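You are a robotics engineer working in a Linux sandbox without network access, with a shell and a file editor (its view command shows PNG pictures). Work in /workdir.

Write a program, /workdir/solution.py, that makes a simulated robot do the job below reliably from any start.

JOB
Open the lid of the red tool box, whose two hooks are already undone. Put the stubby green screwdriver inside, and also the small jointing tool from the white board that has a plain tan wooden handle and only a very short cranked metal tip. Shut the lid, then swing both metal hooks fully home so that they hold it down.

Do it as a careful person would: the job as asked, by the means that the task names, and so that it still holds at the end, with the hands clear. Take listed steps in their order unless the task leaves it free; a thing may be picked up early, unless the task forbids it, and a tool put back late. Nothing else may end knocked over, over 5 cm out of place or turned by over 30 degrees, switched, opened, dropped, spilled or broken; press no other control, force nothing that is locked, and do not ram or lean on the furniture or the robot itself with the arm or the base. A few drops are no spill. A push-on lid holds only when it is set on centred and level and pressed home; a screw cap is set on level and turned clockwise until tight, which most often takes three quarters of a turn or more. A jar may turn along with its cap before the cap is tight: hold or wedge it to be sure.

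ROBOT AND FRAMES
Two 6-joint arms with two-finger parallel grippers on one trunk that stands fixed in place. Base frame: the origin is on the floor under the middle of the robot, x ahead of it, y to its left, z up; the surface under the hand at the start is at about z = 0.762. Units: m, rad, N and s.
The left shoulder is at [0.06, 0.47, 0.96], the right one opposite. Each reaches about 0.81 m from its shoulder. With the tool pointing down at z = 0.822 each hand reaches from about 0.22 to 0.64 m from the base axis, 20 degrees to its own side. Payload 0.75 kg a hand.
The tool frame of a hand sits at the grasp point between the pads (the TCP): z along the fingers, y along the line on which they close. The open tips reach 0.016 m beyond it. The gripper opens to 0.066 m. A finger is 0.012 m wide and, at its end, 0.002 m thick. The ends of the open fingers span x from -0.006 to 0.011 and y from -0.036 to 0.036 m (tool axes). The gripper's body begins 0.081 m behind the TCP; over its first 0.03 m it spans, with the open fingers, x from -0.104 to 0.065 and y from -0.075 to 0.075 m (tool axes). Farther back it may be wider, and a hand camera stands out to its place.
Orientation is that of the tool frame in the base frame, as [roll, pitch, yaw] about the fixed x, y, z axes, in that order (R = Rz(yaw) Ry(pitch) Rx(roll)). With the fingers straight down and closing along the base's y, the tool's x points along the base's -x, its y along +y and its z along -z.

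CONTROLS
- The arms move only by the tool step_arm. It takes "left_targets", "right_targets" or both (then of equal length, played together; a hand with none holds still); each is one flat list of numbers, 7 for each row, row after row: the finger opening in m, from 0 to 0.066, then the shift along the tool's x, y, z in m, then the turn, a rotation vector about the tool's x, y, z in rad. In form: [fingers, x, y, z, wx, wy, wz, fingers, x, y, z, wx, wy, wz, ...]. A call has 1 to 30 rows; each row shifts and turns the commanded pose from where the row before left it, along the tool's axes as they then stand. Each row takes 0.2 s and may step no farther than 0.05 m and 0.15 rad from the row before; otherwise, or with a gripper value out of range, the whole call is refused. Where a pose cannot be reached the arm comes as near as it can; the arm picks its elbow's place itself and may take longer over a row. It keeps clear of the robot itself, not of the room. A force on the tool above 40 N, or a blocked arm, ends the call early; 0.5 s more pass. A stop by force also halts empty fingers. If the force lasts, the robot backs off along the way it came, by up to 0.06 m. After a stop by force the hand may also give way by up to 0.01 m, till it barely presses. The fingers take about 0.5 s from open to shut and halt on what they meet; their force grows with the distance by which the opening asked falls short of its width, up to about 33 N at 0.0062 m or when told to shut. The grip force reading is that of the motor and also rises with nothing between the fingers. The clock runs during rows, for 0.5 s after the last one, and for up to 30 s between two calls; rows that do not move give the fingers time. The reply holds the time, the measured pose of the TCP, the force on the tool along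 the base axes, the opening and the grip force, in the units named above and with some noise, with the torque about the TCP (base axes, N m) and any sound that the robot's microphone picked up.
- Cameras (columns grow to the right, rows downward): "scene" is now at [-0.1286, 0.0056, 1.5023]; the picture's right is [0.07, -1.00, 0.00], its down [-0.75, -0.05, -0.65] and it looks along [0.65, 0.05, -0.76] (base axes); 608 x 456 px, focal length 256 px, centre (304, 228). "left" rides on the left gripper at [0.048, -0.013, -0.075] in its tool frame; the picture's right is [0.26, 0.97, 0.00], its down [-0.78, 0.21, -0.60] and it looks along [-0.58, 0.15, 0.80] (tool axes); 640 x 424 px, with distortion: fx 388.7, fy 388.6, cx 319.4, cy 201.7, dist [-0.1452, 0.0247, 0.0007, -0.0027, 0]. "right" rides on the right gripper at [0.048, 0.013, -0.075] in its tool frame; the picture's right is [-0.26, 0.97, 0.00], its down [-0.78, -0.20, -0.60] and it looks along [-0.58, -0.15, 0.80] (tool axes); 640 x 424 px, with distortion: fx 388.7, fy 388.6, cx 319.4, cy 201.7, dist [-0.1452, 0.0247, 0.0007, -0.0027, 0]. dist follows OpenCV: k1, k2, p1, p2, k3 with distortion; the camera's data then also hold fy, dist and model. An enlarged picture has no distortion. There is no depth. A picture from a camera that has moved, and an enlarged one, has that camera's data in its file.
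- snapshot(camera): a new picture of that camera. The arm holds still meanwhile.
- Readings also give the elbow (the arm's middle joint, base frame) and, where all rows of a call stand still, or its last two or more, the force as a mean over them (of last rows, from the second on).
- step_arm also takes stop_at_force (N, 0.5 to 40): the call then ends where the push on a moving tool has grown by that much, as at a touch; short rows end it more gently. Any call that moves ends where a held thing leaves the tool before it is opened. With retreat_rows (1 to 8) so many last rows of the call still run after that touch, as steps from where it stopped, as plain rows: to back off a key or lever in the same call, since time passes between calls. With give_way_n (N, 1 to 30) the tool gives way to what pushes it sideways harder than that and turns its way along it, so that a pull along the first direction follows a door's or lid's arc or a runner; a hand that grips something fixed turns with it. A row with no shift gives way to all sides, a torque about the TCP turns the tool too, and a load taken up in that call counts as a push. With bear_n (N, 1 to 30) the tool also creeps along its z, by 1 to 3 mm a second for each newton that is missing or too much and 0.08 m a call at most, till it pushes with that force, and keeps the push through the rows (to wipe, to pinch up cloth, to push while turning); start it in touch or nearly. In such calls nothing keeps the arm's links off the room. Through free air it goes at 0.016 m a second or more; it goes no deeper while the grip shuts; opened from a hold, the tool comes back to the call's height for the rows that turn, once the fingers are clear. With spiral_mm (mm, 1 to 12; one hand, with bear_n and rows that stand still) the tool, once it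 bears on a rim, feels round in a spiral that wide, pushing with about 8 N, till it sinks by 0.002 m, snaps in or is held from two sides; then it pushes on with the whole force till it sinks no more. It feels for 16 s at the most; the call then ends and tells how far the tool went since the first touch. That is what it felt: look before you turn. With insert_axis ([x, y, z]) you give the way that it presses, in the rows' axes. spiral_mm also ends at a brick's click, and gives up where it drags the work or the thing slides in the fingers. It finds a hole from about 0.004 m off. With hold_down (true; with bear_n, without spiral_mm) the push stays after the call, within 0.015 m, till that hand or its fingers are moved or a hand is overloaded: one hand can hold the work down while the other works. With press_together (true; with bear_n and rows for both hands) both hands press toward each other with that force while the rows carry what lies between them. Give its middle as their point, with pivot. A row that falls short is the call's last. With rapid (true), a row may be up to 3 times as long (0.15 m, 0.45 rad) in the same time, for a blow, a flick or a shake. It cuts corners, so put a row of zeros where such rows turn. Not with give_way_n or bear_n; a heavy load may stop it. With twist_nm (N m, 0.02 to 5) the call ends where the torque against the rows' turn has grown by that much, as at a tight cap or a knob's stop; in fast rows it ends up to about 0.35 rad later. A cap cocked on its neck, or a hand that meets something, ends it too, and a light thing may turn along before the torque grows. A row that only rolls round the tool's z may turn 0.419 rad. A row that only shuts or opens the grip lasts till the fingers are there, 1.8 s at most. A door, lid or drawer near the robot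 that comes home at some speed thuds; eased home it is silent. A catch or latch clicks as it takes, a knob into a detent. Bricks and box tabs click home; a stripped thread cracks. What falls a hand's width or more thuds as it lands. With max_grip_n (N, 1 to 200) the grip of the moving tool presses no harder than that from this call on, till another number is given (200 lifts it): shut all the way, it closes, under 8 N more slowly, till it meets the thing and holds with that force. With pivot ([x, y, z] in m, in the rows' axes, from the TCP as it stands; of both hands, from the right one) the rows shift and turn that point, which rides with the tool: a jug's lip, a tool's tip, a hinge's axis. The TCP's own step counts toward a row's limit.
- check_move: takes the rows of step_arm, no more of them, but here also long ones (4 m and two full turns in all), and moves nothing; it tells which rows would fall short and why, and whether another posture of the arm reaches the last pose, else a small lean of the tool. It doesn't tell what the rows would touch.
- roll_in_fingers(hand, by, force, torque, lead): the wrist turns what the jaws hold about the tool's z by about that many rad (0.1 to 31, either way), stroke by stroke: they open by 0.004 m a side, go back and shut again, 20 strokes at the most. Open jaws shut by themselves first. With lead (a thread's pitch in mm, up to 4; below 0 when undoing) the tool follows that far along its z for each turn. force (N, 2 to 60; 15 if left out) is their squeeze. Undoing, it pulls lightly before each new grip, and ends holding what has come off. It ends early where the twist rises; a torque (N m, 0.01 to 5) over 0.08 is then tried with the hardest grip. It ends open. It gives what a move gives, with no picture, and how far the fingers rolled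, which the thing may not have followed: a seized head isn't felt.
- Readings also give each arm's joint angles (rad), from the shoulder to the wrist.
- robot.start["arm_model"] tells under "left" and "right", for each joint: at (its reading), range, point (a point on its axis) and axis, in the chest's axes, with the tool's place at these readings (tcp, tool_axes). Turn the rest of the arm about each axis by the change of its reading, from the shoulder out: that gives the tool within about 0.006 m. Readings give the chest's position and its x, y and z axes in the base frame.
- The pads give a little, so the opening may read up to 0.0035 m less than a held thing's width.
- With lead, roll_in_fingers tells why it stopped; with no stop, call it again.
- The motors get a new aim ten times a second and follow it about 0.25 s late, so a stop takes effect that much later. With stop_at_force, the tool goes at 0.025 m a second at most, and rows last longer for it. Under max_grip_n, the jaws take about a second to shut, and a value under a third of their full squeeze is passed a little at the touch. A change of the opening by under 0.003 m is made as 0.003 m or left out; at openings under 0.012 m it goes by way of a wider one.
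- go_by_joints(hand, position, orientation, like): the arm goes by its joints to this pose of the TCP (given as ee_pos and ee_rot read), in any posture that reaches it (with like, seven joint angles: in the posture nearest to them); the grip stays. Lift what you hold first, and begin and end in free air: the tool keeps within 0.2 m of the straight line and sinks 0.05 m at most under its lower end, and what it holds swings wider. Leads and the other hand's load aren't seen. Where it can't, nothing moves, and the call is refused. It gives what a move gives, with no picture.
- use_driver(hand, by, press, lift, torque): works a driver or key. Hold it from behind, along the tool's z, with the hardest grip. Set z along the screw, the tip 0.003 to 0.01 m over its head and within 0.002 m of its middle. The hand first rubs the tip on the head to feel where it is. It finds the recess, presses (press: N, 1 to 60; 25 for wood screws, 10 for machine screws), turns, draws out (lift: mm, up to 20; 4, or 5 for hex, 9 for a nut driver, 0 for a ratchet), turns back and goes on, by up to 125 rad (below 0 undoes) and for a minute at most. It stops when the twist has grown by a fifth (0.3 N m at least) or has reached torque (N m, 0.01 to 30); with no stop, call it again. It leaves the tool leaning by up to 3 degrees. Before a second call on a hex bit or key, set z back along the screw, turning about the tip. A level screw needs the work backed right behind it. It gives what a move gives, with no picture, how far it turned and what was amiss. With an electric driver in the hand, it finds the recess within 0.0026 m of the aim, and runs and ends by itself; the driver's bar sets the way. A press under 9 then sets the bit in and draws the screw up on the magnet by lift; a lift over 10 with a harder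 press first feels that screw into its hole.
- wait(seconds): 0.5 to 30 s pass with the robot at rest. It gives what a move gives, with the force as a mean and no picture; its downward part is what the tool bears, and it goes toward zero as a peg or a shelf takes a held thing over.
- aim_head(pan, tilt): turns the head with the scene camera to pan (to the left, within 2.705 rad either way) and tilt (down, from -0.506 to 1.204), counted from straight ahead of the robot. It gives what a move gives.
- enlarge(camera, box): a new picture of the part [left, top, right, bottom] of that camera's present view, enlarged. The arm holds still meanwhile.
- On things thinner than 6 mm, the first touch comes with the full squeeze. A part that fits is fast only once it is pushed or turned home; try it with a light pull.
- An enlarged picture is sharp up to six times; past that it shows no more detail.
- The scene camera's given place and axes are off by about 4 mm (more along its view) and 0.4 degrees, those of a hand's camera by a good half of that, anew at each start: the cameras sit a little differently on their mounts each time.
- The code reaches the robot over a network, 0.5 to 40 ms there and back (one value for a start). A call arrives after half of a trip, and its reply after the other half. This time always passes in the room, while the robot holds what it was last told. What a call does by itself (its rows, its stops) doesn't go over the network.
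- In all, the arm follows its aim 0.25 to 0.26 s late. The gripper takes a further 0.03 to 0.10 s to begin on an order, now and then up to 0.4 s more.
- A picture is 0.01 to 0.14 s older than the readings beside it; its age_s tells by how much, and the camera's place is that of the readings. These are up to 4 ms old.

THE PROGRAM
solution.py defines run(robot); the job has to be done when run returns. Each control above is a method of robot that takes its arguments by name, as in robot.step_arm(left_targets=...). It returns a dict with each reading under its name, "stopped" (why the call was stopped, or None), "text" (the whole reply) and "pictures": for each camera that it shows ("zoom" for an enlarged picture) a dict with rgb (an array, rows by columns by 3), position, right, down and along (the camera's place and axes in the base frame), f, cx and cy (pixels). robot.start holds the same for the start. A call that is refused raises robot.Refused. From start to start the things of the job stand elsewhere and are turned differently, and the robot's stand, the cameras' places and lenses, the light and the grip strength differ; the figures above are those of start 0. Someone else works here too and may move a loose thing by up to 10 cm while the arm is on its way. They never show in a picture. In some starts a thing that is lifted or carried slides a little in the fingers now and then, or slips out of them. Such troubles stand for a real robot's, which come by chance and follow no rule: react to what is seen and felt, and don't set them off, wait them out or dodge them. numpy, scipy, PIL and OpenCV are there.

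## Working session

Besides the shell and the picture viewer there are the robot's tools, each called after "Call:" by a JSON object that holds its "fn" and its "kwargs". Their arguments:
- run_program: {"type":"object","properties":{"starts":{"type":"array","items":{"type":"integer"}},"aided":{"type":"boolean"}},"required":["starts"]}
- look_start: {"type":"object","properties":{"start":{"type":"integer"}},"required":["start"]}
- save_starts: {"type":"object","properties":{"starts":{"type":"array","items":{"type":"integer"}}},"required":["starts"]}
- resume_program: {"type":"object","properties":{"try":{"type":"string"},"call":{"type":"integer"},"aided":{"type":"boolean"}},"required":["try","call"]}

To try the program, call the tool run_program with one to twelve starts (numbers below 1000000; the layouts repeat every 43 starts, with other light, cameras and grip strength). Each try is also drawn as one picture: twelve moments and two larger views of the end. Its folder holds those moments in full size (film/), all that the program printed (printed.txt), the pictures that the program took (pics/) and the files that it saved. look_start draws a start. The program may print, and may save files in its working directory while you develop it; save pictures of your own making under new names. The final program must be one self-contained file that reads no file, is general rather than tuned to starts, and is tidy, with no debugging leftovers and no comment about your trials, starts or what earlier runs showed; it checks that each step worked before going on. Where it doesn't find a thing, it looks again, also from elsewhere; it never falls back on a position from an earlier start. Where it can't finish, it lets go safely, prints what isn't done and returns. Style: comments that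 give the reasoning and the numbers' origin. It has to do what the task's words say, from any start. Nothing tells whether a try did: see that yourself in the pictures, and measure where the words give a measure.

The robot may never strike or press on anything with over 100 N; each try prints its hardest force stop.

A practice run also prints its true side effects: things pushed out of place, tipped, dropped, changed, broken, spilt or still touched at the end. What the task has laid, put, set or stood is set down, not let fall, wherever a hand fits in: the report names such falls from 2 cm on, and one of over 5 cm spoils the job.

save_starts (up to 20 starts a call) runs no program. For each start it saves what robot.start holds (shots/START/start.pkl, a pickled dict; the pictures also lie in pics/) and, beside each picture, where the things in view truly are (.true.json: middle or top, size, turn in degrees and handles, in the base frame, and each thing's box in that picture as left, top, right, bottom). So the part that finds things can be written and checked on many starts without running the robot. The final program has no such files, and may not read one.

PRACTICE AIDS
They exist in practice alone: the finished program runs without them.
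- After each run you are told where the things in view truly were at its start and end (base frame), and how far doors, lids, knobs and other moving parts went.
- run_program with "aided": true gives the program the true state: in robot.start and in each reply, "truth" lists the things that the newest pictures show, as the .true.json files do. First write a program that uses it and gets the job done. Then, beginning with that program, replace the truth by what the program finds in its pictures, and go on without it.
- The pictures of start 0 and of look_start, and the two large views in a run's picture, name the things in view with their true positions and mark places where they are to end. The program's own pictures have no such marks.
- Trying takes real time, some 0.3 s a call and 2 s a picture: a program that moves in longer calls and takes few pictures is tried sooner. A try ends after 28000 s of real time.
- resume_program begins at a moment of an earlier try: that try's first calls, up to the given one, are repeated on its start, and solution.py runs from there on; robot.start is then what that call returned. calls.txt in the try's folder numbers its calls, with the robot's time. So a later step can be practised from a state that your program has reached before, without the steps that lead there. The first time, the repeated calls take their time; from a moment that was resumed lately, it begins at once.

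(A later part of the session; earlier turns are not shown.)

View /tmp/in_a.png

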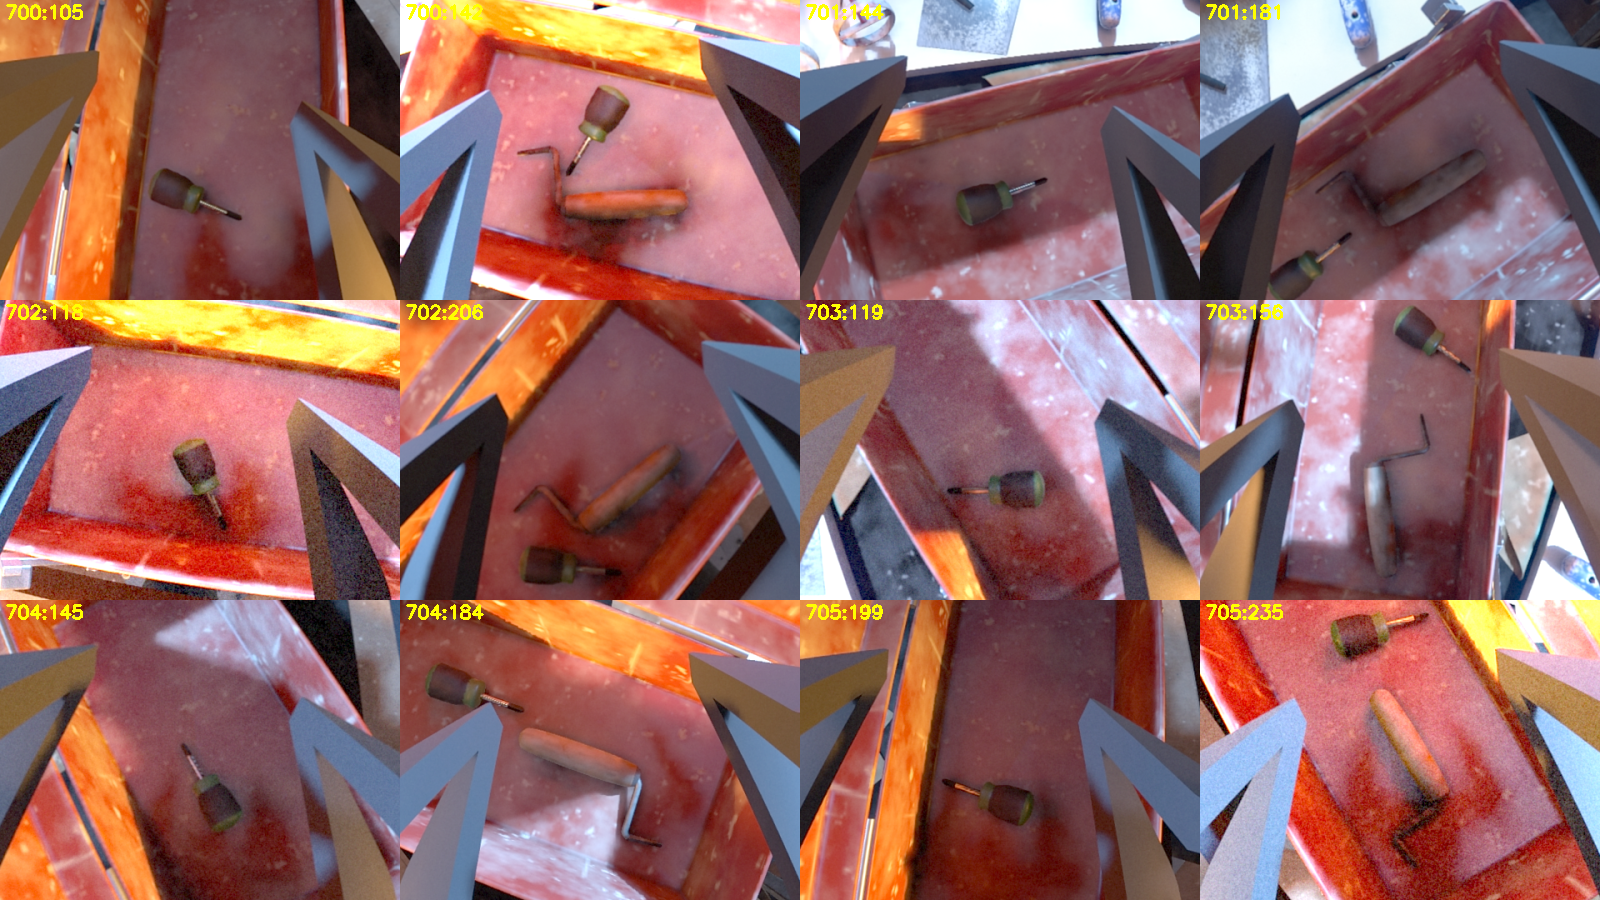

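View /tmp/in_b.png

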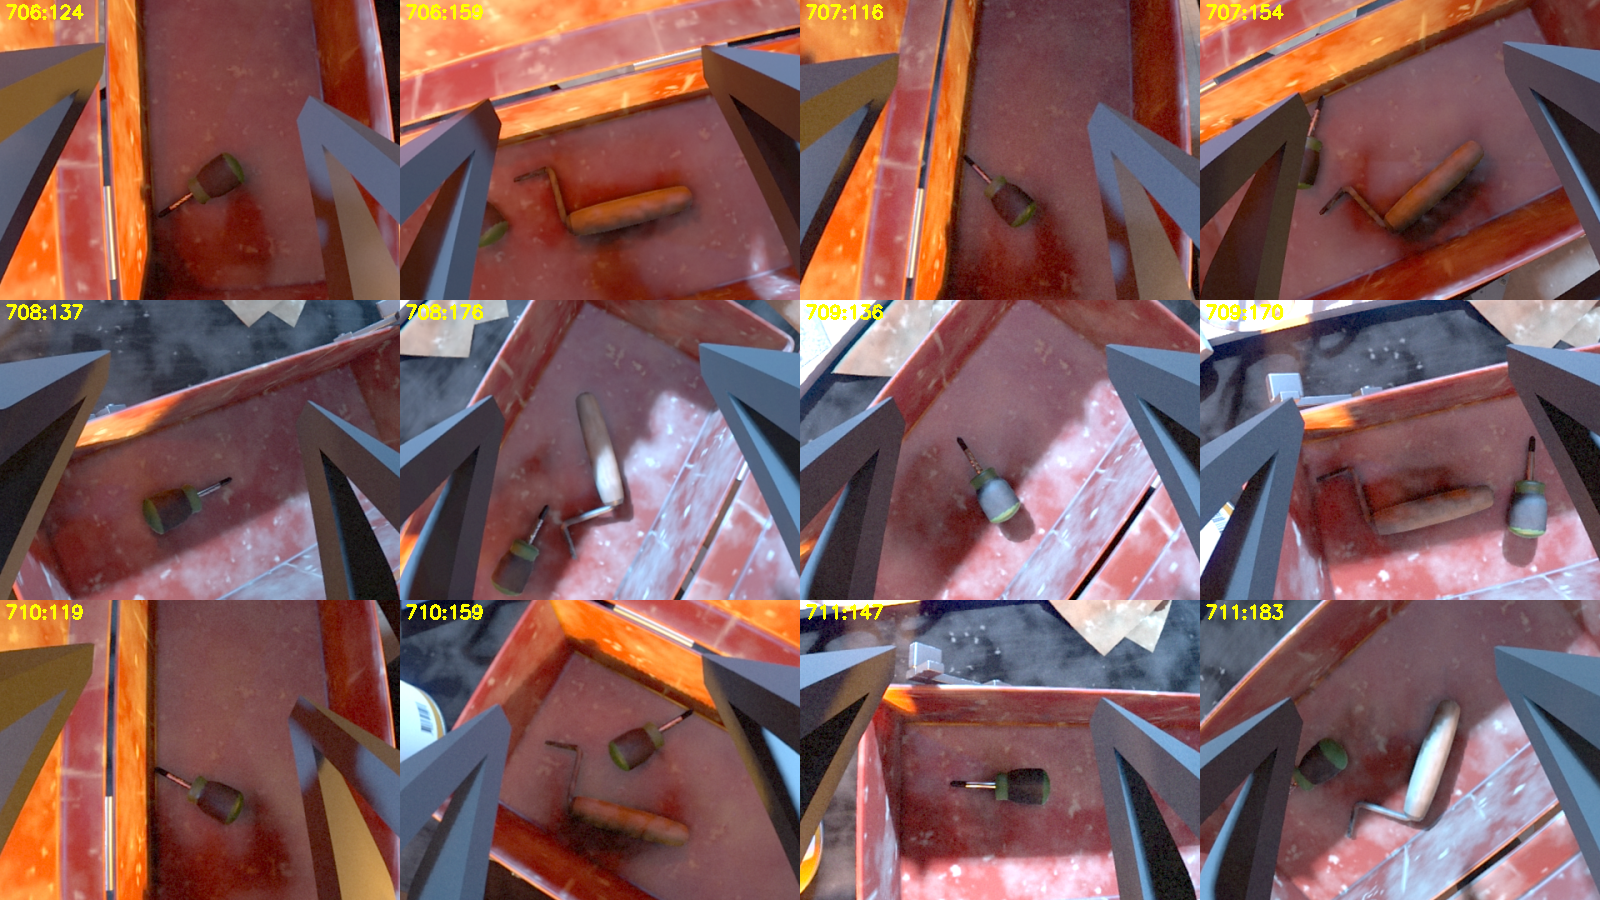

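Call:
{"fn": "run_program", "kwargs": {"starts": [712,713,714,715,716,717,718,719,720,721,722,723]}}

```text
start 712: the program ran to its end; ended at 447 s after 215 calls; force stops 0; side effects: none; picture: runs/055_start712/film.png
truly, at the start (base frame, m): tool box lid middle [0.41, -0.056, 0.916], turned to -0.0 degrees (shut 0.0, open 105.0); stubby screwdriver middle [0.38, 0.26, 0.939], turned -90.0 degrees; tool box middle [0.411, -0.056, 0.823], turned -73.0 degrees; short jointer middle [0.674, -0.383, 0.792], turned 67.0 degrees; right tool box hook middle [0.353, -0.223, 0.869], turned to 50.0 degrees (shut 0.0, open 80.0); left tool box hook middle [0.268, 0.049, 0.869], turned to 50.4 degrees (shut 0.0, open 80.0); lid middle [0.38, 0.26, 0.921], turned -90.0 degrees; emulsion tin middle [0.38, 0.26, 0.84], turned -90.0 degrees
truly, at the end (base frame, m): tool box lid middle [0.411, -0.06, 0.916], turned to -0.0 degrees (shut 0.0, open 105.0); tool box middle [0.412, -0.059, 0.822], turned -72.0 degrees; right tool box hook middle [0.348, -0.205, 0.889], turned to 0.0 degrees (shut 0.0, open 80.0); left tool box hook middle [0.276, 0.022, 0.889], turned to 0.0 degrees (shut 0.0, open 80.0); lid middle [0.38, 0.26, 0.921], turned -90.0 degrees
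truly, parts that move: tool box lid turns from 0 (shut) to 105 (open) degrees: -0 at the start, -0 to 105 on the way, -0 at the end; right tool box hook turns from 0 (shut) to 80 (open) degrees: 50 at the start, -0 to 51.7 on the way, 0 at the end; left tool box hook turns from 0 (shut) to 80 (open) degrees: 50.4 at the start, -0 to 52.1 on the way, 0 at the end; safety drawer slides from 0 (shut) to 330 (open) mm: 0 at the start, 0 to 0 on the way, 0 at the end
Trying again, as stopped in row 5 (left hand): the held thing left the tool; the commanded pose is now the measured one.
Both tools are in the box, the lid is shut and both hooks are home. The box stands 0.6 cm from its place.

start 713: the program ran to its end; ended at 1106 s after 472 calls; force stops 0; side effects: none; picture: runs/055_start713/film.png
truly, at the start (base frame, m): tool box lid middle [0.445, -0.15, 0.915], turned to -0.0 degrees (shut 0.0, open 105.0); stubby screwdriver middle [0.38, 0.21, 0.939], turned -90.0 degrees; tool box middle [0.445, -0.15, 0.822], turned 80.0 degrees; short jointer middle [0.674, -0.433, 0.792], turned 67.0 degrees; lid middle [0.38, 0.21, 0.921], turned -90.0 degrees; emulsion tin middle [0.38, 0.21, 0.84], turned -90.0 degrees
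truly, at the end (base frame, m): tool box lid middle [0.442, -0.154, 0.916], turned to -0.0 degrees (shut 0.0, open 105.0); tool box middle [0.442, -0.154, 0.822], turned 98.0 degrees; right tool box hook middle [0.53, -0.022, 0.89], turned to 0.0 degrees (shut 0.0, open 80.0); left tool box hook middle [0.561, -0.258, 0.89], turned to 0.0 degrees (shut 0.0, open 80.0); lid middle [0.38, 0.21, 0.921], turned -90.0 degrees
truly, parts that move: tool box lid turns from 0 (shut) to 105 (open) degrees: -0 at the start, -0 to 105 on the way, -0 at the end; right tool box hook turns from 0 (shut) to 80 (open) degrees: 50.1 at the start, -0 to 52.6 on the way, 0 at the end; left tool box hook turns from 0 (shut) to 80 (open) degrees: 50.3 at the start, -0 to 52.8 on the way, 0 at the end
Trying again, as the fingers missed the jointer.
Trying again, as the fingers missed the jointer.
Trying again, as stopped in row 5 (right hand): the held thing left the tool; the commanded pose is now the measured one.
Trying again, as the fingers missed the jointer.
Trying again, as the fingers missed the jointer.
Trying again, as the fingers missed the jointer.
Trying again, as stopped in row 3 (right hand): the held thing left the tool; the commanded pose is now the measured one.
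Trying again, as stopped in row 1 (right hand): the held thing left the tool; the commanded pose is now the measured one.
Both tools are in the box, the lid is shut and both hooks are home. The box stands 0.6 cm from its place.

start 714: the program ran to its end; ended at 397 s after 186 calls; force stops 0; side effects: none; picture: runs/055_start714/film.png
truly, at the start (base frame, m): tool box lid middle [0.433, -0.039, 0.915], turned to -0.0 degrees (shut 0.0, open 105.0); stubby screwdriver middle [0.38, 0.31, 0.939], turned -90.0 degrees; tool box middle [0.434, -0.039, 0.822], turned -92.0 degrees; short jointer middle [0.674, -0.333, 0.792], turned 67.0 degrees; right tool box hook middle [0.325, -0.179, 0.87], turned to 50.0 degrees (shut 0.0, open 80.0); left tool box hook middle [0.333, 0.106, 0.869], turned to 50.7 degrees (shut 0.0, open 80.0); lid middle [0.38, 0.31, 0.921], turned -90.0 degrees; emulsion tin middle [0.38, 0.31, 0.84], turned -90.0 degrees
truly, at the end (base frame, m): tool box lid middle [0.44, -0.039, 0.915], turned to -0.0 degrees (shut 0.0, open 105.0); tool box middle [0.44, -0.039, 0.822], turned -92.0 degrees; right tool box hook middle [0.332, -0.154, 0.889], turned to 0.0 degrees (shut 0.0, open 80.0); left tool box hook middle [0.339, 0.084, 0.889], turned to 0.0 degrees (shut 0.0, open 80.0); lid middle [0.38, 0.31, 0.921], turned -90.0 degrees; emulsion tin middle [0.38, 0.31, 0.84], turned -90.0 degrees
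truly, parts that move: tool box lid turns from 0 (shut) to 105 (open) degrees: -0 at the start, -0 to 105 on the way, -0 at the end; right tool box hook turns from 0 (shut) to 80 (open) degrees: 50 at the start, -0 to 52.2 on the way, 0 at the end; left tool box hook turns from 0 (shut) to 80 (open) degrees: 50.7 at the start, -0 to 52.4 on the way, 0 at the end
Both tools are in the box, the lid is shut and both hooks are home. The box stands 0.5 cm from its place.

start 715: the program ran to its end; ended at 390 s after 186 calls; force stops 0; side effects: none; picture: runs/055_start715/film.png
truly, at the start (base frame, m): tool box lid middle [0.406, -0.111, 0.915], turned to -0.0 degrees (shut 0.0, open 105.0); stubby screwdriver middle [0.38, 0.26, 0.939], turned -90.0 degrees; tool box middle [0.406, -0.111, 0.822], turned -79.0 degrees; short jointer middle [0.674, -0.383, 0.792], turned 67.0 degrees; right tool box hook middle [0.331, -0.271, 0.869], turned to 50.3 degrees (shut 0.0, open 80.0); left tool box hook middle [0.276, 0.009, 0.869], turned to 51.1 degrees (shut 0.0, open 80.0); lid middle [0.38, 0.26, 0.921], turned -90.0 degrees; emulsion tin middle [0.38, 0.26, 0.84], turned -90.0 degrees
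truly, at the end (base frame, m): tool box lid middle [0.416, -0.111, 0.915], turned to -0.0 degrees (shut 0.0, open 105.0); tool box middle [0.416, -0.111, 0.822], turned -79.0 degrees; right tool box hook middle [0.337, -0.249, 0.889], turned to 0.0 degrees (shut 0.0, open 80.0); left tool box hook middle [0.29, -0.015, 0.889], turned to 0.0 degrees (shut 0.0, open 80.0); lid middle [0.38, 0.26, 0.921], turned -90.0 degrees
truly, parts that move: tool box lid turns from 0 (shut) to 105 (open) degrees: -0 at the start, -0 to 105 on the way, -0 at the end; right tool box hook turns from 0 (shut) to 80 (open) degrees: 50.3 at the start, -0 to 52 on the way, 0 at the end; left tool box hook turns from 0 (shut) to 80 (open) degrees: 51.1 at the start, -0 to 52.7 on the way, 0 at the end
Both tools are in the box, the lid is shut and both hooks are home. The box stands 1.1 cm from its place.

start 716: the program ran to its end; ended at 389 s after 187 calls; force stops 0; side effects: none; picture: runs/055_start716/film.png
truly, at the start (base frame, m): tool box lid middle [0.391, -0.041, 0.915], turned to -0.0 degrees (shut 0.0, open 105.0); stubby screwdriver middle [0.38, 0.31, 0.939], turned -90.0 degrees; tool box middle [0.391, -0.041, 0.822], turned -100.0 degrees; short jointer middle [0.674, -0.333, 0.792], turned 67.0 degrees; right tool box hook middle [0.264, -0.164, 0.869], turned to 50.3 degrees (shut 0.0, open 80.0); left tool box hook middle [0.312, 0.117, 0.869], turned to 50.3 degrees (shut 0.0, open 80.0); lid middle [0.38, 0.31, 0.921], turned -90.0 degrees; emulsion tin middle [0.38, 0.31, 0.84], turned -90.0 degrees
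truly, at the end (base frame, m): tool box lid middle [0.396, -0.041, 0.915], turned to -0.0 degrees (shut 0.0, open 105.0); tool box middle [0.396, -0.041, 0.822], turned -100.0 degrees; right tool box hook middle [0.272, -0.139, 0.889], turned to 0.0 degrees (shut 0.0, open 80.0); left tool box hook middle [0.315, 0.095, 0.889], turned to 0.0 degrees (shut 0.0, open 80.0); lid middle [0.38, 0.31, 0.921], turned -90.0 degrees; emulsion tin middle [0.38, 0.31, 0.84], turned -90.0 degrees
truly, parts that move: tool box lid turns from 0 (shut) to 105 (open) degrees: -0 at the start, -0 to 105 on the way, -0 at the end; right tool box hook turns from 0 (shut) to 80 (open) degrees: 50.3 at the start, -0 to 51.9 on the way, 0 at the end; left tool box hook turns from 0 (shut) to 80 (open) degrees: 50.3 at the start, -0 to 51.9 on the way, 0 at the end
Both tools are in the box, the lid is shut and both hooks are home. The box stands 0.7 cm from its place.

start 717: the program ran to its end; ended at 384 s after 188 calls; force stops 0; side effects: none; picture: runs/055_start717/film.png
truly, at the start (base frame, m): tool box lid middle [0.407, -0.062, 0.915], turned to -0.0 degrees (shut 0.0, open 105.0); stubby screwdriver middle [0.38, 0.31, 0.939], turned -90.0 degrees; tool box middle [0.407, -0.062, 0.822], turned 98.0 degrees; short jointer middle [0.674, -0.333, 0.792], turned 67.0 degrees; lid middle [0.38, 0.31, 0.921], turned -90.0 degrees; emulsion tin middle [0.38, 0.31, 0.84], turned -90.0 degrees
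truly, at the end (base frame, m): tool box lid middle [0.405, -0.064, 0.915], turned to -0.0 degrees (shut 0.0, open 105.0); tool box middle [0.405, -0.064, 0.822], turned 98.0 degrees; right tool box hook middle [0.492, 0.068, 0.889], turned to 0.0 degrees (shut 0.0, open 80.0); left tool box hook middle [0.524, -0.168, 0.889], turned to 0.0 degrees (shut 0.0, open 80.0); lid middle [0.38, 0.31, 0.921], turned -90.0 degrees; emulsion tin middle [0.38, 0.31, 0.84], turned -90.0 degrees
truly, parts that move: tool box lid turns from 0 (shut) to 105 (open) degrees: -0 at the start, -0 to 105 on the way, -0 at the end; right tool box hook turns from 0 (shut) to 80 (open) degrees: 50.3 at the start, -0 to 51.7 on the way, 0 at the end; left tool box hook turns from 0 (shut) to 80 (open) degrees: 50.2 at the start, -0 to 51.5 on the way, 0 at the end
Both tools are in the box, the lid is shut and both hooks are home. The box stands 0.5 cm from its place.

start 718: the program ran to its end; ended at 405 s after 188 calls; force stops 0; side effects: none; picture: runs/055_start718/film.png
truly, at the start (base frame, m): tool box lid middle [0.32, -0.05, 0.915], turned to -0.0 degrees (shut 0.0, open 105.0); stubby screwdriver middle [0.38, 0.26, 0.939], turned -90.0 degrees; tool box middle [0.32, -0.05, 0.822], turned -89.0 degrees; short jointer middle [0.674, -0.383, 0.792], turned 67.0 degrees; right tool box hook middle [0.217, -0.194, 0.869], turned to 50.3 degrees (shut 0.0, open 80.0); left tool box hook middle [0.214, 0.091, 0.869], turned to 50.3 degrees (shut 0.0, open 80.0); lid middle [0.38, 0.26, 0.921], turned -90.0 degrees; emulsion tin middle [0.38, 0.26, 0.84], turned -90.0 degrees; tan rag middle [0.563, -0.163, 0.765], its own corners [[0.588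, -0.072, 0.769], [0.509, -0.194, 0.763], [0.59, -0.252, 0.767], [0.51, -0.132, 0.763]], 62% lying open
truly, at the end (base frame, m): tool box lid middle [0.323, -0.047, 0.915], turned to -0.0 degrees (shut 0.0, open 105.0); tool box middle [0.323, -0.047, 0.822], turned -89.0 degrees; right tool box hook middle [0.22, -0.168, 0.889], turned to 0.0 degrees (shut 0.0, open 80.0); left tool box hook middle [0.217, 0.07, 0.889], turned to 0.0 degrees (shut 0.0, open 80.0); lid middle [0.38, 0.26, 0.921], turned -90.0 degrees
truly, parts that move: tool box lid turns from 0 (shut) to 105 (open) degrees: -0 at the start, -0 to 105 on the way, -0 at the end; right tool box hook turns from 0 (shut) to 80 (open) degrees: 50.3 at the start, -0 to 52.2 on the way, 0 at the end; left tool box hook turns from 0 (shut) to 80 (open) degrees: 50.3 at the start, -0 to 52.1 on the way, 0 at the end
Both tools are in the box, the lid is shut and both hooks are home. The box stands 0.1 cm from its place.

start 719: the program ran to its end; ended at 385 s after 188 calls; force stops 0; side effects: none; picture: runs/055_start719/film.png
truly, at the start (base frame, m): tool box lid middle [0.416, 0.043, 0.915], turned to -0.0 degrees (shut 0.0, open 105.0); stubby screwdriver middle [0.38, 0.41, 0.939], turned -90.0 degrees; tool box middle [0.416, 0.043, 0.822], turned -95.0 degrees; short jointer middle [0.674, -0.233, 0.792], turned 67.0 degrees; right tool box hook middle [0.299, -0.09, 0.869], turned to 50.3 degrees (shut 0.0, open 80.0); left tool box hook middle [0.325, 0.195, 0.869], turned to 50.3 degrees (shut 0.0, open 80.0); lid middle [0.38, 0.41, 0.921], turned -90.0 degrees; emulsion tin middle [0.38, 0.41, 0.84], turned -90.0 degrees
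truly, at the end (base frame, m): tool box lid middle [0.419, 0.048, 0.915], turned to -0.0 degrees (shut 0.0, open 105.0); tool box middle [0.42, 0.048, 0.822], turned -96.0 degrees; right tool box hook middle [0.304, -0.06, 0.889], turned to 0.0 degrees (shut 0.0, open 80.0); left tool box hook middle [0.328, 0.177, 0.889], turned to 0.0 degrees (shut 0.0, open 80.0); lid middle [0.38, 0.41, 0.921], turned -90.0 degrees; emulsion tin middle [0.38, 0.41, 0.84], turned -90.0 degrees
truly, parts that move: tool box lid turns from 0 (shut) to 105 (open) degrees: -0 at the start, -0 to 105 on the way, -0 at the end; right tool box hook turns from 0 (shut) to 80 (open) degrees: 50.3 at the start, -0 to 52.1 on the way, 0 at the end; left tool box hook turns from 0 (shut) to 80 (open) degrees: 50.3 at the start, -0 to 52.1 on the way, 0 at the end
Both tools are in the box, the lid is shut and both hooks are home. The box stands 0.7 cm from its place.

start 720: the program crashed; ended at 953 s after 519 calls; force stops 0; side effects: none; picture: runs/055_start720/film.png
truly, at the start (base frame, m): tool box lid middle [0.345, -0.066, 0.915], turned to -0.0 degrees (shut 0.0, open 105.0); stubby screwdriver middle [0.38, 0.31, 0.939], turned -90.0 degrees; tool box middle [0.345, -0.066, 0.822], turned -74.0 degrees; short jointer middle [0.674, -0.333, 0.792], turned 67.0 degrees; right tool box hook middle [0.285, -0.232, 0.869], turned to 50.3 degrees (shut 0.0, open 80.0); left tool box hook middle [0.205, 0.042, 0.869], turned to 50.3 degrees (shut 0.0, open 80.0); lid middle [0.38, 0.31, 0.921], turned -90.0 degrees; emulsion tin middle [0.38, 0.31, 0.84], turned -90.0 degrees; tan rag middle [0.563, -0.114, 0.765], its own corners [[0.588, -0.022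, 0.769], [0.509, -0.144, 0.763], [0.59, -0.202, 0.767], [0.51, -0.082, 0.763]], 62% lying open
truly, at the end (base frame, m): tool box lid middle [0.533, -0.051, 0.968], turned to 105.0 degrees (shut 0.0, open 105.0); stubby screwdriver middle [0.324, 0.009, 0.782], turned -146.0 degrees; tool box middle [0.379, -0.063, 0.822], turned -86.0 degrees; short jointer middle [0.407, -0.123, 0.778], turned -62.0 degrees; right tool box hook middle [0.286, -0.214, 0.869], turned to 51.8 degrees (shut 0.0, open 80.0); left tool box hook middle [0.264, 0.072, 0.869], turned to 51.8 degrees (shut 0.0, open 80.0); tan rag middle [0.563, -0.114, 0.765], its own corners [[0.588, -0.022, 0.769], [0.509, -0.144, 0.763], [0.59, -0.202, 0.767], [0.51, -0.082, 0.763]], 62% lying open; bucket trowel middle [0.772, -0.054, 0.816], turned 161.0 degrees; lid middle [0.38, 0.31, 0.921], turned -90.0 degrees; emulsion tin middle [0.38, 0.31, 0.84], turned -90.0 degrees; filler paddle middle [0.835, 0.161, 0.809], turned -160.0 degrees; long jointer middle [0.807, 0.064, 0.81], turned -142.0 degrees
truly, parts that move: tool box lid turns from 0 (shut) to 105 (open) degrees: -0 at the start, -0 to 105 on the way, 105 at the end; right tool box hook turns from 0 (shut) to 80 (open) degrees: 50.3 at the start, 50.3 to 51.8 on the way, 51.8 at the end; left tool box hook turns from 0 (shut) to 80 (open) degrees: 50.3 at the start, 50.3 to 51.8 on the way, 51.8 at the end; fixings drawer slides from 0 (shut) to 330 (open) mm: 0 at the start, 0 to 0 on the way, 0 at the end; safety drawer slides from 0 (shut) to 330 (open) mm: 0 at the start, 0 to 0 on the way, 0 at the end
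Trying again, as stopped in row 5 (left hand): the held thing left the tool; the commanded pose is now the measured one.
Trying again, as the jointer has not stayed in the box.
Trying again, as the jointer is not where it was.
Trying again, as the jointer is not where it was.
Traceback (most recent call last):
  File "solution.py", line 2128, in run
    if job.advance():
       ~~~~~~~~~~~^^
  File "solution.py", line 2102, in advance
    self.do(works[0])
    ~~~~~~~^^^^^^^^^^
  File "solution.py", line 2073, in do
    self.stow(work)
    ~~~~~~~~~^^^^^^
  File "solution.py", line 1929, in stow
    self.pick(tool, plan)
    ~~~~~~~~~^^^^^^^^^^^^
  File "solution.py", line 1847, in pick
    self.spot(tool, self.look(side), 0.33, 0.005)
    ~~~~~~~~~^^^^^^^^^^^^^^^^^^^^^^^^^^^^^^^^^^^^
  File "solution.py", line 1818, in spot
    self.learn(picture)
    ~~~~~~~~~~^^^^^^^^^
  File "solution.py", line 1594, in learn
    return self.estimate.learn(picture, BODY[:1] + tin)
           ~~~~~~~~~~~~~~~~~~~^^^^^^^^^^^^^^^^^^^^^^^^^
  File "solution.py", line 1052, in learn
    fit = self.fit(picture, others, S, start)
  File "solution.py", line 1076, in fit
    edges = box_edges(box, self.lid + root[6] @ z, picture.eye, step, others)
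  File "solution.py", line 926, in box_edges
    outlines = [cuboid_edges(*part, eye, step, 0.005) for part in parts]
                ~~~~~~~~~~~~^^^^^^^^^^^^^^^^^^^^^^^^^
  File "solution.py", line 899, in cuboid_edges
    return place(T, np.concatenate(points)), np.concatenate(ways) @ T[:3, :3].T
                    ~~~~~~~~~~~~~~^^^^^^^^
ValueError: need at least one array to concatenate

start 721: the program ran to its end; ended at 420 s after 199 calls; force stops 0; side effects: none; picture: runs/055_start721/film.png
truly, at the start (base frame, m): tool box lid middle [0.361, -0.089, 0.915], turned to -0.0 degrees (shut 0.0, open 105.0); stubby screwdriver middle [0.38, 0.31, 0.939], turned -90.0 degrees; tool box middle [0.361, -0.089, 0.822], turned -67.0 degrees; short jointer middle [0.674, -0.333, 0.792], turned 67.0 degrees; right tool box hook middle [0.32, -0.261, 0.869], turned to 50.3 degrees (shut 0.0, open 80.0); left tool box hook middle [0.209, 0.002, 0.869], turned to 50.3 degrees (shut 0.0, open 80.0); lid middle [0.38, 0.31, 0.921], turned -90.0 degrees; emulsion tin middle [0.38, 0.31, 0.84], turned -90.0 degrees; filling spatula middle [0.646, 0.317, 0.788], turned 113.0 degrees
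truly, at the end (base frame, m): tool box lid middle [0.361, -0.088, 0.915], turned to -0.0 degrees (shut 0.0, open 105.0); tool box middle [0.362, -0.088, 0.822], turned -68.0 degrees; right tool box hook middle [0.31, -0.238, 0.889], turned to 0.0 degrees (shut 0.0, open 80.0); left tool box hook middle [0.22, -0.018, 0.889], turned to 0.0 degrees (shut 0.0, open 80.0); lid middle [0.38, 0.31, 0.921], turned -90.0 degrees; emulsion tin middle [0.38, 0.31, 0.84], turned -90.0 degrees
truly, parts that move: tool box lid turns from 0 (shut) to 105 (open) degrees: -0 at the start, -0 to 105 on the way, -0 at the end; right tool box hook turns from 0 (shut) to 80 (open) degrees: 50.3 at the start, -0 to 52.1 on the way, 0 at the end; left tool box hook turns from 0 (shut) to 80 (open) degrees: 50.3 at the start, -0 to 52 on the way, 0 at the end; safety drawer slides from 0 (shut) to 330 (open) mm: 0 at the start, 0 to 0 on the way, 0 at the end
Both tools are in the box, the lid is shut and both hooks are home. The box stands 0.1 cm from its place.

start 722: the program ran to its end; ended at 426 s after 192 calls; force stops 0; side effects: none; picture: runs/055_start722/film.png
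truly, at the start (base frame, m): tool box lid middle [0.365, -0.082, 0.915], turned to -0.0 degrees (shut 0.0, open 105.0); stubby screwdriver middle [0.38, 0.26, 0.939], turned -90.0 degrees; tool box middle [0.365, -0.082, 0.822], turned 112.0 degrees; short jointer middle [0.674, -0.383, 0.792], turned 67.0 degrees; right tool box hook middle [0.408, 0.09, 0.87], turned to 50.2 degrees (shut 0.0, open 80.0); lid middle [0.38, 0.26, 0.921], turned -90.0 degrees; emulsion tin middle [0.38, 0.26, 0.84], turned -90.0 degrees
truly, at the end (base frame, m): tool box lid middle [0.361, -0.095, 0.915], turned to -0.0 degrees (shut 0.0, open 105.0); tool box middle [0.361, -0.095, 0.822], turned 111.0 degrees; right tool box hook middle [0.415, 0.054, 0.889], turned to 0.0 degrees (shut 0.0, open 80.0); left tool box hook middle [0.501, -0.168, 0.889], turned to 0.0 degrees (shut 0.0, open 80.0); lid middle [0.38, 0.26, 0.921], turned -90.0 degrees
truly, parts that move: tool box lid turns from 0 (shut) to 105 (open) degrees: -0 at the start, -0 to 105 on the way, -0 at the end; right tool box hook turns from 0 (shut) to 80 (open) degrees: 50.2 at the start, -0 to 51.7 on the way, 0 at the end; left tool box hook turns from 0 (shut) to 80 (open) degrees: 50 at the start, -0 to 51.4 on the way, 0 at the end; safety drawer slides from 0 (shut) to 330 (open) mm: 0 at the start, 0 to 0 on the way, 0 at the end
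Both tools are in the box, the lid is shut and both hooks are home. The box stands 1.7 cm from its place.

start 723: the program ran to its end; ended at 453 s after 220 calls; force stops 0; side effects: none; picture: runs/055_start723/film.png
truly, at the start (base frame, m): tool box lid middle [0.419, -0.084, 0.915], turned to -0.0 degrees (shut 0.0, open 105.0); stubby screwdriver middle [0.38, 0.31, 0.939], turned -90.0 degrees; tool box middle [0.419, -0.084, 0.822], turned 101.0 degrees; short jointer middle [0.674, -0.333, 0.792], turned 67.0 degrees; lid middle [0.38, 0.31, 0.921], turned -90.0 degrees; emulsion tin middle [0.38, 0.31, 0.84], turned -90.0 degrees
truly, at the end (base frame, m): tool box lid middle [0.419, -0.087, 0.915], turned to -0.0 degrees (shut 0.0, open 105.0); tool box middle [0.419, -0.087, 0.822], turned 101.0 degrees; right tool box hook middle [0.499, 0.049, 0.89], turned to 0.0 degrees (shut 0.0, open 80.0); left tool box hook middle [0.543, -0.185, 0.89], turned to 0.0 degrees (shut 0.0, open 80.0); lid middle [0.38, 0.31, 0.921], turned -90.0 degrees; emulsion tin middle [0.38, 0.31, 0.84], turned -90.0 degrees
truly, parts that move: tool box lid turns from 0 (shut) to 105 (open) degrees: -0 at the start, -0 to 105 on the way, -0 at the end; left tool box hook turns from 0 (shut) to 80 (open) degrees: 50.1 at the start, -0 to 51.7 on the way, 0 at the end; right tool box hook turns from 0 (shut) to 80 (open) degrees: 50.3 at the start, -0 to 52 on the way, 0 at the end
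Both tools are in the box, the lid is shut and both hooks are home. The box stands 0.5 cm from its place.
```

```bash
cd /workdir && cat src/c_sight.py
```

```text
# ---------------------------------------------------------------- pictures
HEAD = 0                           # the scene camera, beside LEFT and RIGHT


class Picture:
    """A picture with its lens, its camera's given pose and the best estimate of the true one."""

    def __init__(self, data, camera, motors):
        self.rgb, self.camera, self.motors = data["rgb"], camera, motors
        self.given = shift(data["position"])
        axes = np.array([data["right"], data["down"], data["along"]]).T
        self.given[:3, :3] = Rotation.from_matrix(axes).as_matrix()
        self.pose = self.given
        self.focal = np.array([data["f"], data.get("fy", data["f"])])
        self.centre = np.array([data["cx"], data["cy"]]) - 0.5
        self.dist = np.array(data.get("dist", np.zeros(5)), float)
        # The square root evens out contrast between the lamps' glare and the shadows.
        self.tone = cv2.GaussianBlur(np.sqrt(self.rgb.astype(np.float32) + 4), (0, 0), 1.0)
        self.free = np.ones(self.rgb.shape[:2], np.float32)

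    @property
    def eye(self):
        return self.pose[:3, 3]

    def pixels(self, points, pose=None):
        pose = self.pose if pose is None else pose
        d = (points - pose[:3, 3]) @ pose[:3, :3]
        depth = np.maximum(d[..., 2], 1e-4)
        x, y = d[..., 0] / depth, d[..., 1] / depth
        k1, k2, p1, p2 = self.dist[:4]
        r = np.minimum(x * x + y * y, 2)           # the lens model holds only near the picture
        k = 1 + r * (k1 + r * k2)
        tangential = np.minimum(r, 1) < 1
        uv = np.stack([x * k + tangential * (2 * p1 * x * y + p2 * (r + 2 * x * x)),
                       y * k + tangential * (2 * p2 * x * y + p1 * (r + 2 * y * y))], -1)
        return np.clip(uv * self.focal + self.centre, -1e4, 1e4)

    def rays(self, uv):
        """Unit lines of sight through pixels (n, 2)."""
        flat = cv2.undistortPoints(((uv - self.centre) / self.focal)[:, None], np.eye(3), self.dist)
        return unit(np.c_[flat[:, 0], np.ones(len(uv))]) @ self.pose[:3, :3].T

    def mask(self, centres, radii):
        """Marks what these balls cover, with a margin that grows with their distance."""
        height, width = self.free.shape
        u, v = np.meshgrid(np.arange(1.5, width, 4), np.arange(1.5, height, 4))
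        far = np.linalg.norm(centres - self.eye, axis=1)
        radii = radii + 0.002 + 0.015 * far
        ahead = far > radii + 0.012                # the camera itself sits within some
        cosines = self.rays(np.c_[u.ravel(), v.ravel()]) @ unit(centres - self.eye)[ahead].T
        covered = (cosines > np.sqrt(1 - (radii / far)[ahead] ** 2)).any(1).reshape(u.shape)
        self.free = cv2.resize(np.float32(~covered), (width, height))

    def shows(self, points):
        return sample(self.free, self.pixels(points)) > 0.99

    def from_above(self, middle, radius, pixel):
        """What a camera in this place would see of a level square if it looked straight down."""
        steps = np.arange(-radius, radius, pixel)
        x, y = np.meshgrid(middle[0] + steps, middle[1] - steps)
        uv = self.pixels(np.stack([x, y, 0 * x + middle[2]], -1))
        blur = 0.4 * pixel * self.focal[0] / np.linalg.norm(middle - self.eye)
        top = Picture(dict(rgb=sample(cv2.GaussianBlur(self.rgb, (0, 0), blur), uv),
                           position=self.eye, right=X, down=-Y, along=-Z,
                           f=(self.eye[2] - middle[2]) / pixel,
                           cx=(self.eye[0] - x[0, 0]) / pixel + 0.5,
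                           cy=(y[0, 0] - self.eye[1]) / pixel + 0.5), self.camera, self.motors)
        top.free = cv2.erode(sample(self.free, uv), np.ones((3, 3)))
        return top

    def normals(self, points, ways):
        """Pixels of points on edges, and the directions across those edges in the picture."""
        uv = self.pixels(points)
        along = unit(self.pixels(points + 1e-4 * ways) - uv + 1e-12)
        return uv, along[..., ::-1] * [1, -1]

    def edge_maps(self, slack):
        """Edge strength, 0 to 1, across each of 12 directions, within slack pixels."""
        gx, gy = (cv2.Sobel(self.tone, -1, *d) / 4 for d in ((1, 0), (0, 1)))
        maps = []
        for a in degrees(0, 165, 15):
            c, s = np.float32([np.cos(a), np.sin(a)])
            across = np.linalg.norm(gx * c + gy * s, axis=2)
            across = np.maximum(across - np.linalg.norm(gy * c - gx * s, axis=2), 0)
            strength = np.where(self.free > 0.99, across / (across + 1), 0.15)
            maps.append(cv2.dilate(strength, np.ones((2 * slack + 1,) * 2, np.uint8)))
        return np.array(maps)

    def edge_strength(self, maps, points, ways):
        uv, normal = self.normals(points, ways)
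        u, v = np.moveaxis(np.rint(uv).astype(int), -1, 0)
        inside = (u >= 0) & (v >= 0) & (u < maps.shape[2]) & (v < maps.shape[1])
        return np.where(inside, maps[direction_bins(normal), v * inside, u * inside], 0.15)

    def redness(self):
        """Red over green: the box's paint keeps this under the blue lamp as under the orange."""
        red, green = self.tone[..., 0] ** 2, self.tone[..., 1] ** 2
        return (red - green) / (red + green + 20)


def direction_bins(normals):
    return np.rint(np.arctan2(normals[..., 1], normals[..., 0]) * 12 / np.pi).astype(int) % 12


def sample(image, uv, outside=0):
    """The image's values at pixels (..., 2)."""
    flat = np.float32(uv).reshape(-1, 2)
    padded = np.resize(flat, (len(flat) // 1000 + 1, 1000, 2))
    values = cv2.remap(image, padded, None, cv2.INTER_LINEAR, borderValue=(outside,) * 4)
    return values.reshape(-1, *image.shape[2:])[:len(flat)].reshape(uv.shape[:-1] + image.shape[2:])


def hidden(eye, points, solids):
    """Whether a solid stands between the eye and each point."""
    result = np.zeros(len(points), bool)
    for into, half, _ in solids:
        start = into[:3, :3] @ eye + into[:3, 3]
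        way = place(into, points) - start + 1e-12
        near, far = np.sort([(-half - start) / way, (half - start) / way], 0)
        result |= (near.max(1) < np.minimum(far.min(1), 0.99)) & (far.min(1) > 0)
    return result


def cuboid_edges(T, low, high, eye, step, radius=0.0):
    """Points on the edges of a cuboid that face the eye, and those edges' directions."""
    eye = place(inv(T), [eye])[0]
    low, high = np.minimum(low, high), np.maximum(low, high)
    points, ways = [], []
    for a, sb, sc in itertools.product(range(3), (-1, 1), (-1, 1)):
        way, faces = np.eye(3)[a], np.eye(3)[[(a + 1) % 3, (a + 2) % 3]] * [[sb], [sc]]
        out = faces.sum(0)
        corner = np.where(out > 0, high, low) * np.abs(out)
        facing = faces @ (eye - corner) > 0
        if facing.any():
            # A rounded edge shows its middle between two faces, else where sight grazes it.
            bulge = unit(out if facing.all() else np.cross(way, eye - corner))
            bulge *= np.sign(bulge @ out)
            t = np.arange(low[a] + 2 * radius + step / 2, high[a] - 2 * radius, step)
            points.append(corner + radius * (bulge - out) + np.outer(t, way))
            ways.append(np.tile(way, (len(t), 1)))
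    return place(T, np.concatenate(points)), np.concatenate(ways) @ T[:3, :3].T


def box_parts(box, angle):
    """The box as one cuboid, or as two with its lid open."""
    w, l = HALF_W, HALF_L
    if angle < 0.1:
        return [(box, (-w, -l, 0), (w, l, LID_TOP))]
    return [(box, (-w, -l, 0), (w, l, RIM)),
            (box @ lid_pose(angle), (-w, -l, RIM), (w, l, LID_TOP))]


def handle_edges(lid, eye, step):
    """Points on the outline of the handle's straight parts, and its directions there."""
    rods = [[(0, y, BAR_Z) for y in (-0.046, 0.046)],
            *([(0, end * BAR_HALF, z) for z in (0.167, 0.181)] for end in ENDS)]
    edges = []
    for a, b in place(lid, rods):
        axis = np.linspace(a, b, 2 + int(np.linalg.norm(b - a) / step))
        aside = BAR_R * unit(np.cross(b - a, a - eye))
        edges += [np.c_[axis + s * aside, 0 * axis + unit(b - a)] for s in (-1, 1)]
    return np.hsplit(np.concatenate(edges), 2)


def box_edges(box, angle, eye, step, others=()):
    """The box's edges in sight: points, directions, and each point's way as the lid opens."""
    parts = box_parts(box, angle)
    outlines = [cuboid_edges(*part, eye, step, 0.005) for part in parts]
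    edges = []
    for index, (points, ways) in enumerate([*outlines, handle_edges(parts[-1][0], eye, step)]):
        solids = [block(*part) for other, part in enumerate(parts) if other != index]
        swing = (index > 0) * np.cross(points - place(box, [HINGE]), box[:3, 1])
        edges.append(np.c_[points, ways, swing][~hidden(eye, points, [*solids, *others])])
    return np.hsplit(np.concatenate(edges), 3)


def box_scores(picture, maps, angle, box, moves):
    """How well the picture fits the box when that is shifted by each of these moves (n, 3).

    Its edges should be edges in the picture, with red inside them.
    """
    red = np.clip(picture.redness(), 0, 0.35) * picture.free + 0.1 * (1 - picture.free)
    points, ways, _ = box_edges(box, angle, picture.eye, 0.025)
    lattice = np.array(grid((0.12, 0.88), np.linspace(0.04, 0.96, 7), (0.12, 0.88))).T
    inside = np.concatenate([place(T, low + lattice * np.subtract(high, low))
                             for T, low, high in box_parts(box, angle)])
    return (picture.edge_strength(maps, points + moves[:, None], ways).mean(1)
            + 1.5 * sample(red, picture.pixels(inside + moves[:, None])).mean(1))


def search_box(picture, angle):
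    """The best match for the box anywhere within reach, as (score, x, y, yaw)."""

    def best(maps, x, y, yaw, moves):
        scores = box_scores(picture, maps, angle, on_bench(x, y, yaw), moves)
        return scores.max(), *((x, y) + moves[scores.argmax(), :2]), yaw

    scale = picture.focal[0] / 256
    coarse, fine = picture.edge_maps(round(2 * scale)), picture.edge_maps(round(0.7 * scale))
    far = np.array(grid(np.arange(-0.14, 0.26, 0.014), np.arange(-0.45, 0.45, 0.014), [0])).T
    near = np.array(grid(*[np.linspace(-0.02, 0.02, 11)] * 2, [0])).T
    found = sorted(best(coarse, 0.4, 0, yaw, far) for yaw in degrees(-90, 266 if angle else 86, 4))
    return max(best(fine, x, y, yaw + by, near)
               for _, x, y, yaw in found[-6:] for by in degrees(-3, 3, 1.5))


HOOK_ANGLES = degrees(-10, 90, 1)


def hook_scores(picture, box, end):
    """How well the picture's edges fit a hook at each of HOOK_ANGLES."""
    maps = picture.edge_maps(1)
    scores = []
    for angle in HOOK_ANGLES:
        T = box @ hook_pose(end, angle)
        edges = [cuboid_edges(T, low, high, picture.eye, 0.002)
                 for low, high in HOOK_PARTS * [1, end, 1]]
        points, ways = (np.concatenate(e) for e in zip(*edges))
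        scores.append(picture.edge_strength(maps, points, ways).mean())
    return np.array(scores)


# ---------------------------------------------------------------- what is truly where
class Estimate:
    """A Kalman filter for the box's pose, the errors of cameras and arms, and the lid's angle.

    The hands lie some degrees from where their motors say.  An offset on each joint accounts
    for that, and every picture of the box, whose shape is known, tells something about them.
    """
    BOX = slice(0, 3)
    MOUNT = {HEAD: slice(3, 9), LEFT: slice(9, 15), RIGHT: slice(15, 21)}
    JOINTS = {LEFT: slice(21, 27), RIGHT: slice(27, 33)}
    LID = 33

    def __init__(self):
        self.x = np.zeros(34)
        head = [0.004, 0.004, 0.006] + [0.007] * 3
        hand = [0.002] * 3 + [0.004] * 3
        offsets = [0.014, 0.008, 0.012, 0.035, 0.028, 0.035]       # the wrist's are the larger
        self.P = np.diag(np.r_[1, 1, 1, head, hand, hand, offsets, offsets, 0] ** 2)
        self.random = np.random.default_rng(0)

    @property
    def box(self):
        return on_bench(*self.x[self.BOX])

    @property
    def lid(self):
        return self.x[self.LID]

    def offsets(self, side):
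        return self.x[self.JOINTS[side]]

    def set_box(self, box, spread):
        self.x[self.BOX] = *box[:2, 3], yaw_of(box)
        self.P[self.BOX] = self.P[:, self.BOX] = 0
        self.loosen_box(spread)

    def set_lid(self, angle, spread=0):
        self.x[self.LID] = angle
        self.P[self.LID] = self.P[:, self.LID] = 0
        self.P[self.LID, self.LID] = spread ** 2

    def loosen_box(self, spread):
        """The box may have slid by about so much, at its middle and at its ends."""
        self.P[self.BOX, self.BOX] += np.diag([spread, spread, spread / HALF_L]) ** 2

    def camera(self, picture, x=None):
        x, side = self.x if x is None else x, picture.camera
        pose = picture.given @ nudge(x[self.MOUNT[side]])
        if side == HEAD:
            return pose
        true = tool_pose(side, picture.motors + x[self.JOINTS[side]])
        return true @ inv(tool_pose(side, picture.motors)) @ pose

    def learn(self, picture, others):
        """Fits the box's edges in a picture and takes that in.  Tells whether they fitted."""
        def seen_from(x):
            return inv(on_bench(*x[self.BOX])) @ self.camera(picture, x)

        back = inv(seen_from(self.x))
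        H = np.array([[*twist(seen_from(self.x + d) @ back), d[self.LID]]
                      for d in 1e-6 * np.eye(len(self.x))]).T / 1e-6
        # An arm's offsets drift a little with posture and load.  They may also be five times as
        # far from what is believed, but then some 20 more points have to lie on edges.
        drift = np.zeros(len(self.x))
        if picture.camera != HEAD:
            drift[self.JOINTS[picture.camera]] = 0.002, 0.0015, 0.002, 0.005, 0.004, 0.007
        fits = []
        for times, doubt in ((1, 0), (5, 15)):
            P = self.P + np.diag(times * drift) ** 2
            S = H @ P @ H.T + np.diag([0.0005] * 3 + [0.001] * 4) ** 2
            for start in np.zeros(7), *self.random.normal(size=(3, 7)):
                fit = self.fit(picture, others, S, start)
                fits += [(fit[0] - doubt, *fit[1:], P, S)] if fit else []
        if fits:
            _, change, left, P, S = best_first(fits)[0]
            gain = P @ H.T @ inv(S)
            self.x += gain @ change
            self.P = P - gain @ (S - left) @ gain.T
        picture.pose = self.camera(picture)
        return bool(fits)

    def fit(self, picture, others, S, z):
        """How the camera's pose in the box's frame and the lid's angle differ from what is
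        expected, as (score, difference, covariance), or None.

        S is the prior covariance.  z counts in its standard deviations and is searched from here.
        """
        box, given, root = self.box, self.camera(picture), np.linalg.cholesky(S)

        def posed(z):
            return box @ nudge(root[:6] @ z) @ inv(box) @ given

        for reach in (None, 10, 4, 3):
            picture.pose = posed(z)
            step = 4 * max(np.linalg.norm(picture.eye - box[:3, 3]) - 0.1, 0.15) / picture.focal[0]
            edges = box_edges(box, self.lid + root[6] @ z, picture.eye, step, others)
            shown = picture.shows(edges[0])
            if shown.sum() < 30:
                return None
            points, ways, swing = (part[shown] for part in edges)
            uv, normal = picture.normals(points, ways)
            J = np.array([((picture.pixels(points + root[6] @ d * swing, posed(z + d)) - uv)
                           * normal).sum(1) for d in 1e-3 * np.eye(7)]).T / 1e-3
            span = reach or int(np.clip(3 * np.linalg.norm(J, axis=1).max(), 8, 80))
            strength = edge_profiles(picture, uv, normal, span)
            if reach is None:
                z = self.search(strength, J, z)
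                continue
            # The strongest edge near each point, to a fraction of a pixel.
            at = np.argmax(strength - 0.1 * np.linspace(-1, 1, 2 * span + 1) ** 2, 1)
            rows, inner = np.arange(len(at)), np.clip(at, 1, 2 * span - 1)
            a, b, c = (strength[rows, inner + k] for k in (-1, 0, 1))
            good = (at == inner) & (b > 0.35)
            off = inner - span + np.clip(0.5 * (a - c) / (a - 2 * b + c - 1e-9), -1, 1)
            change = np.zeros(7)
            for scale in np.geomspace(span / 2, 1, 8):
                agree = good / (1 + ((off - J @ change) / scale) ** 2) ** 2
                # Neighbouring points err alike, so each counts as if it were 3 px uncertain.
                A = J.T @ (agree[:, None] * J) / 9 + np.eye(7)
                change = np.linalg.solve(A, J.T @ (agree * off) / 9 - z)
            z = z + change
        if (agree > 0.3).mean() < 0.4 or np.linalg.norm(z) > 7:
            return None
        return (agree * b - 0.15).sum() - z @ z, root @ z, root @ inv(A) @ root.T

    def search(self, strength, J, z):
        """Random search around z, narrowing in rounds, for what puts most points on edges."""
        span, steps = strength.shape[1] // 2, self.random.normal(size=(6000, 7))
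        for width, spread in ((9, 0.3), (7, 0.2), (5, 0.1), (3, 0.05), (3, 0.03), (1, 0)):
            table = np.pad(maximum_filter1d(strength, width, axis=1), ((0, 0), (1, 1)),
                           constant_values=0.25)
            at = np.clip(np.rint(steps @ J.T).astype(int) + span + 1, 0, 2 * span + 2)
            score = table[np.arange(len(J)), at].sum(1) - ((z + steps) ** 2).sum(1)
            best = steps[np.argsort(-score)[:30]]
            steps = np.r_[best, self.random.normal(np.repeat(best, 40, 0), spread)]
        return z + best[0]


def edge_profiles(picture, uv, normal, span):
    """Edge strength, 0 to 1, at each pixel within span across the given edge points."""
    line = uv[:, None] + normal[:, None] * np.arange(-span - 1, span + 2)[:, None]
    along = normal[:, None, ::-1] * [2, -2]
    tone = sum(sample(picture.tone, line + k * along) for k in (-1, 0, 1)) / 3
    contrast = np.linalg.norm(tone[:, 2:] - tone[:, :-2], axis=2)
    free = sample(picture.free, line) > 0.99
    return np.where(free[:, 2:] & free[:, :-2], contrast / (contrast + 1), 0.25)
```

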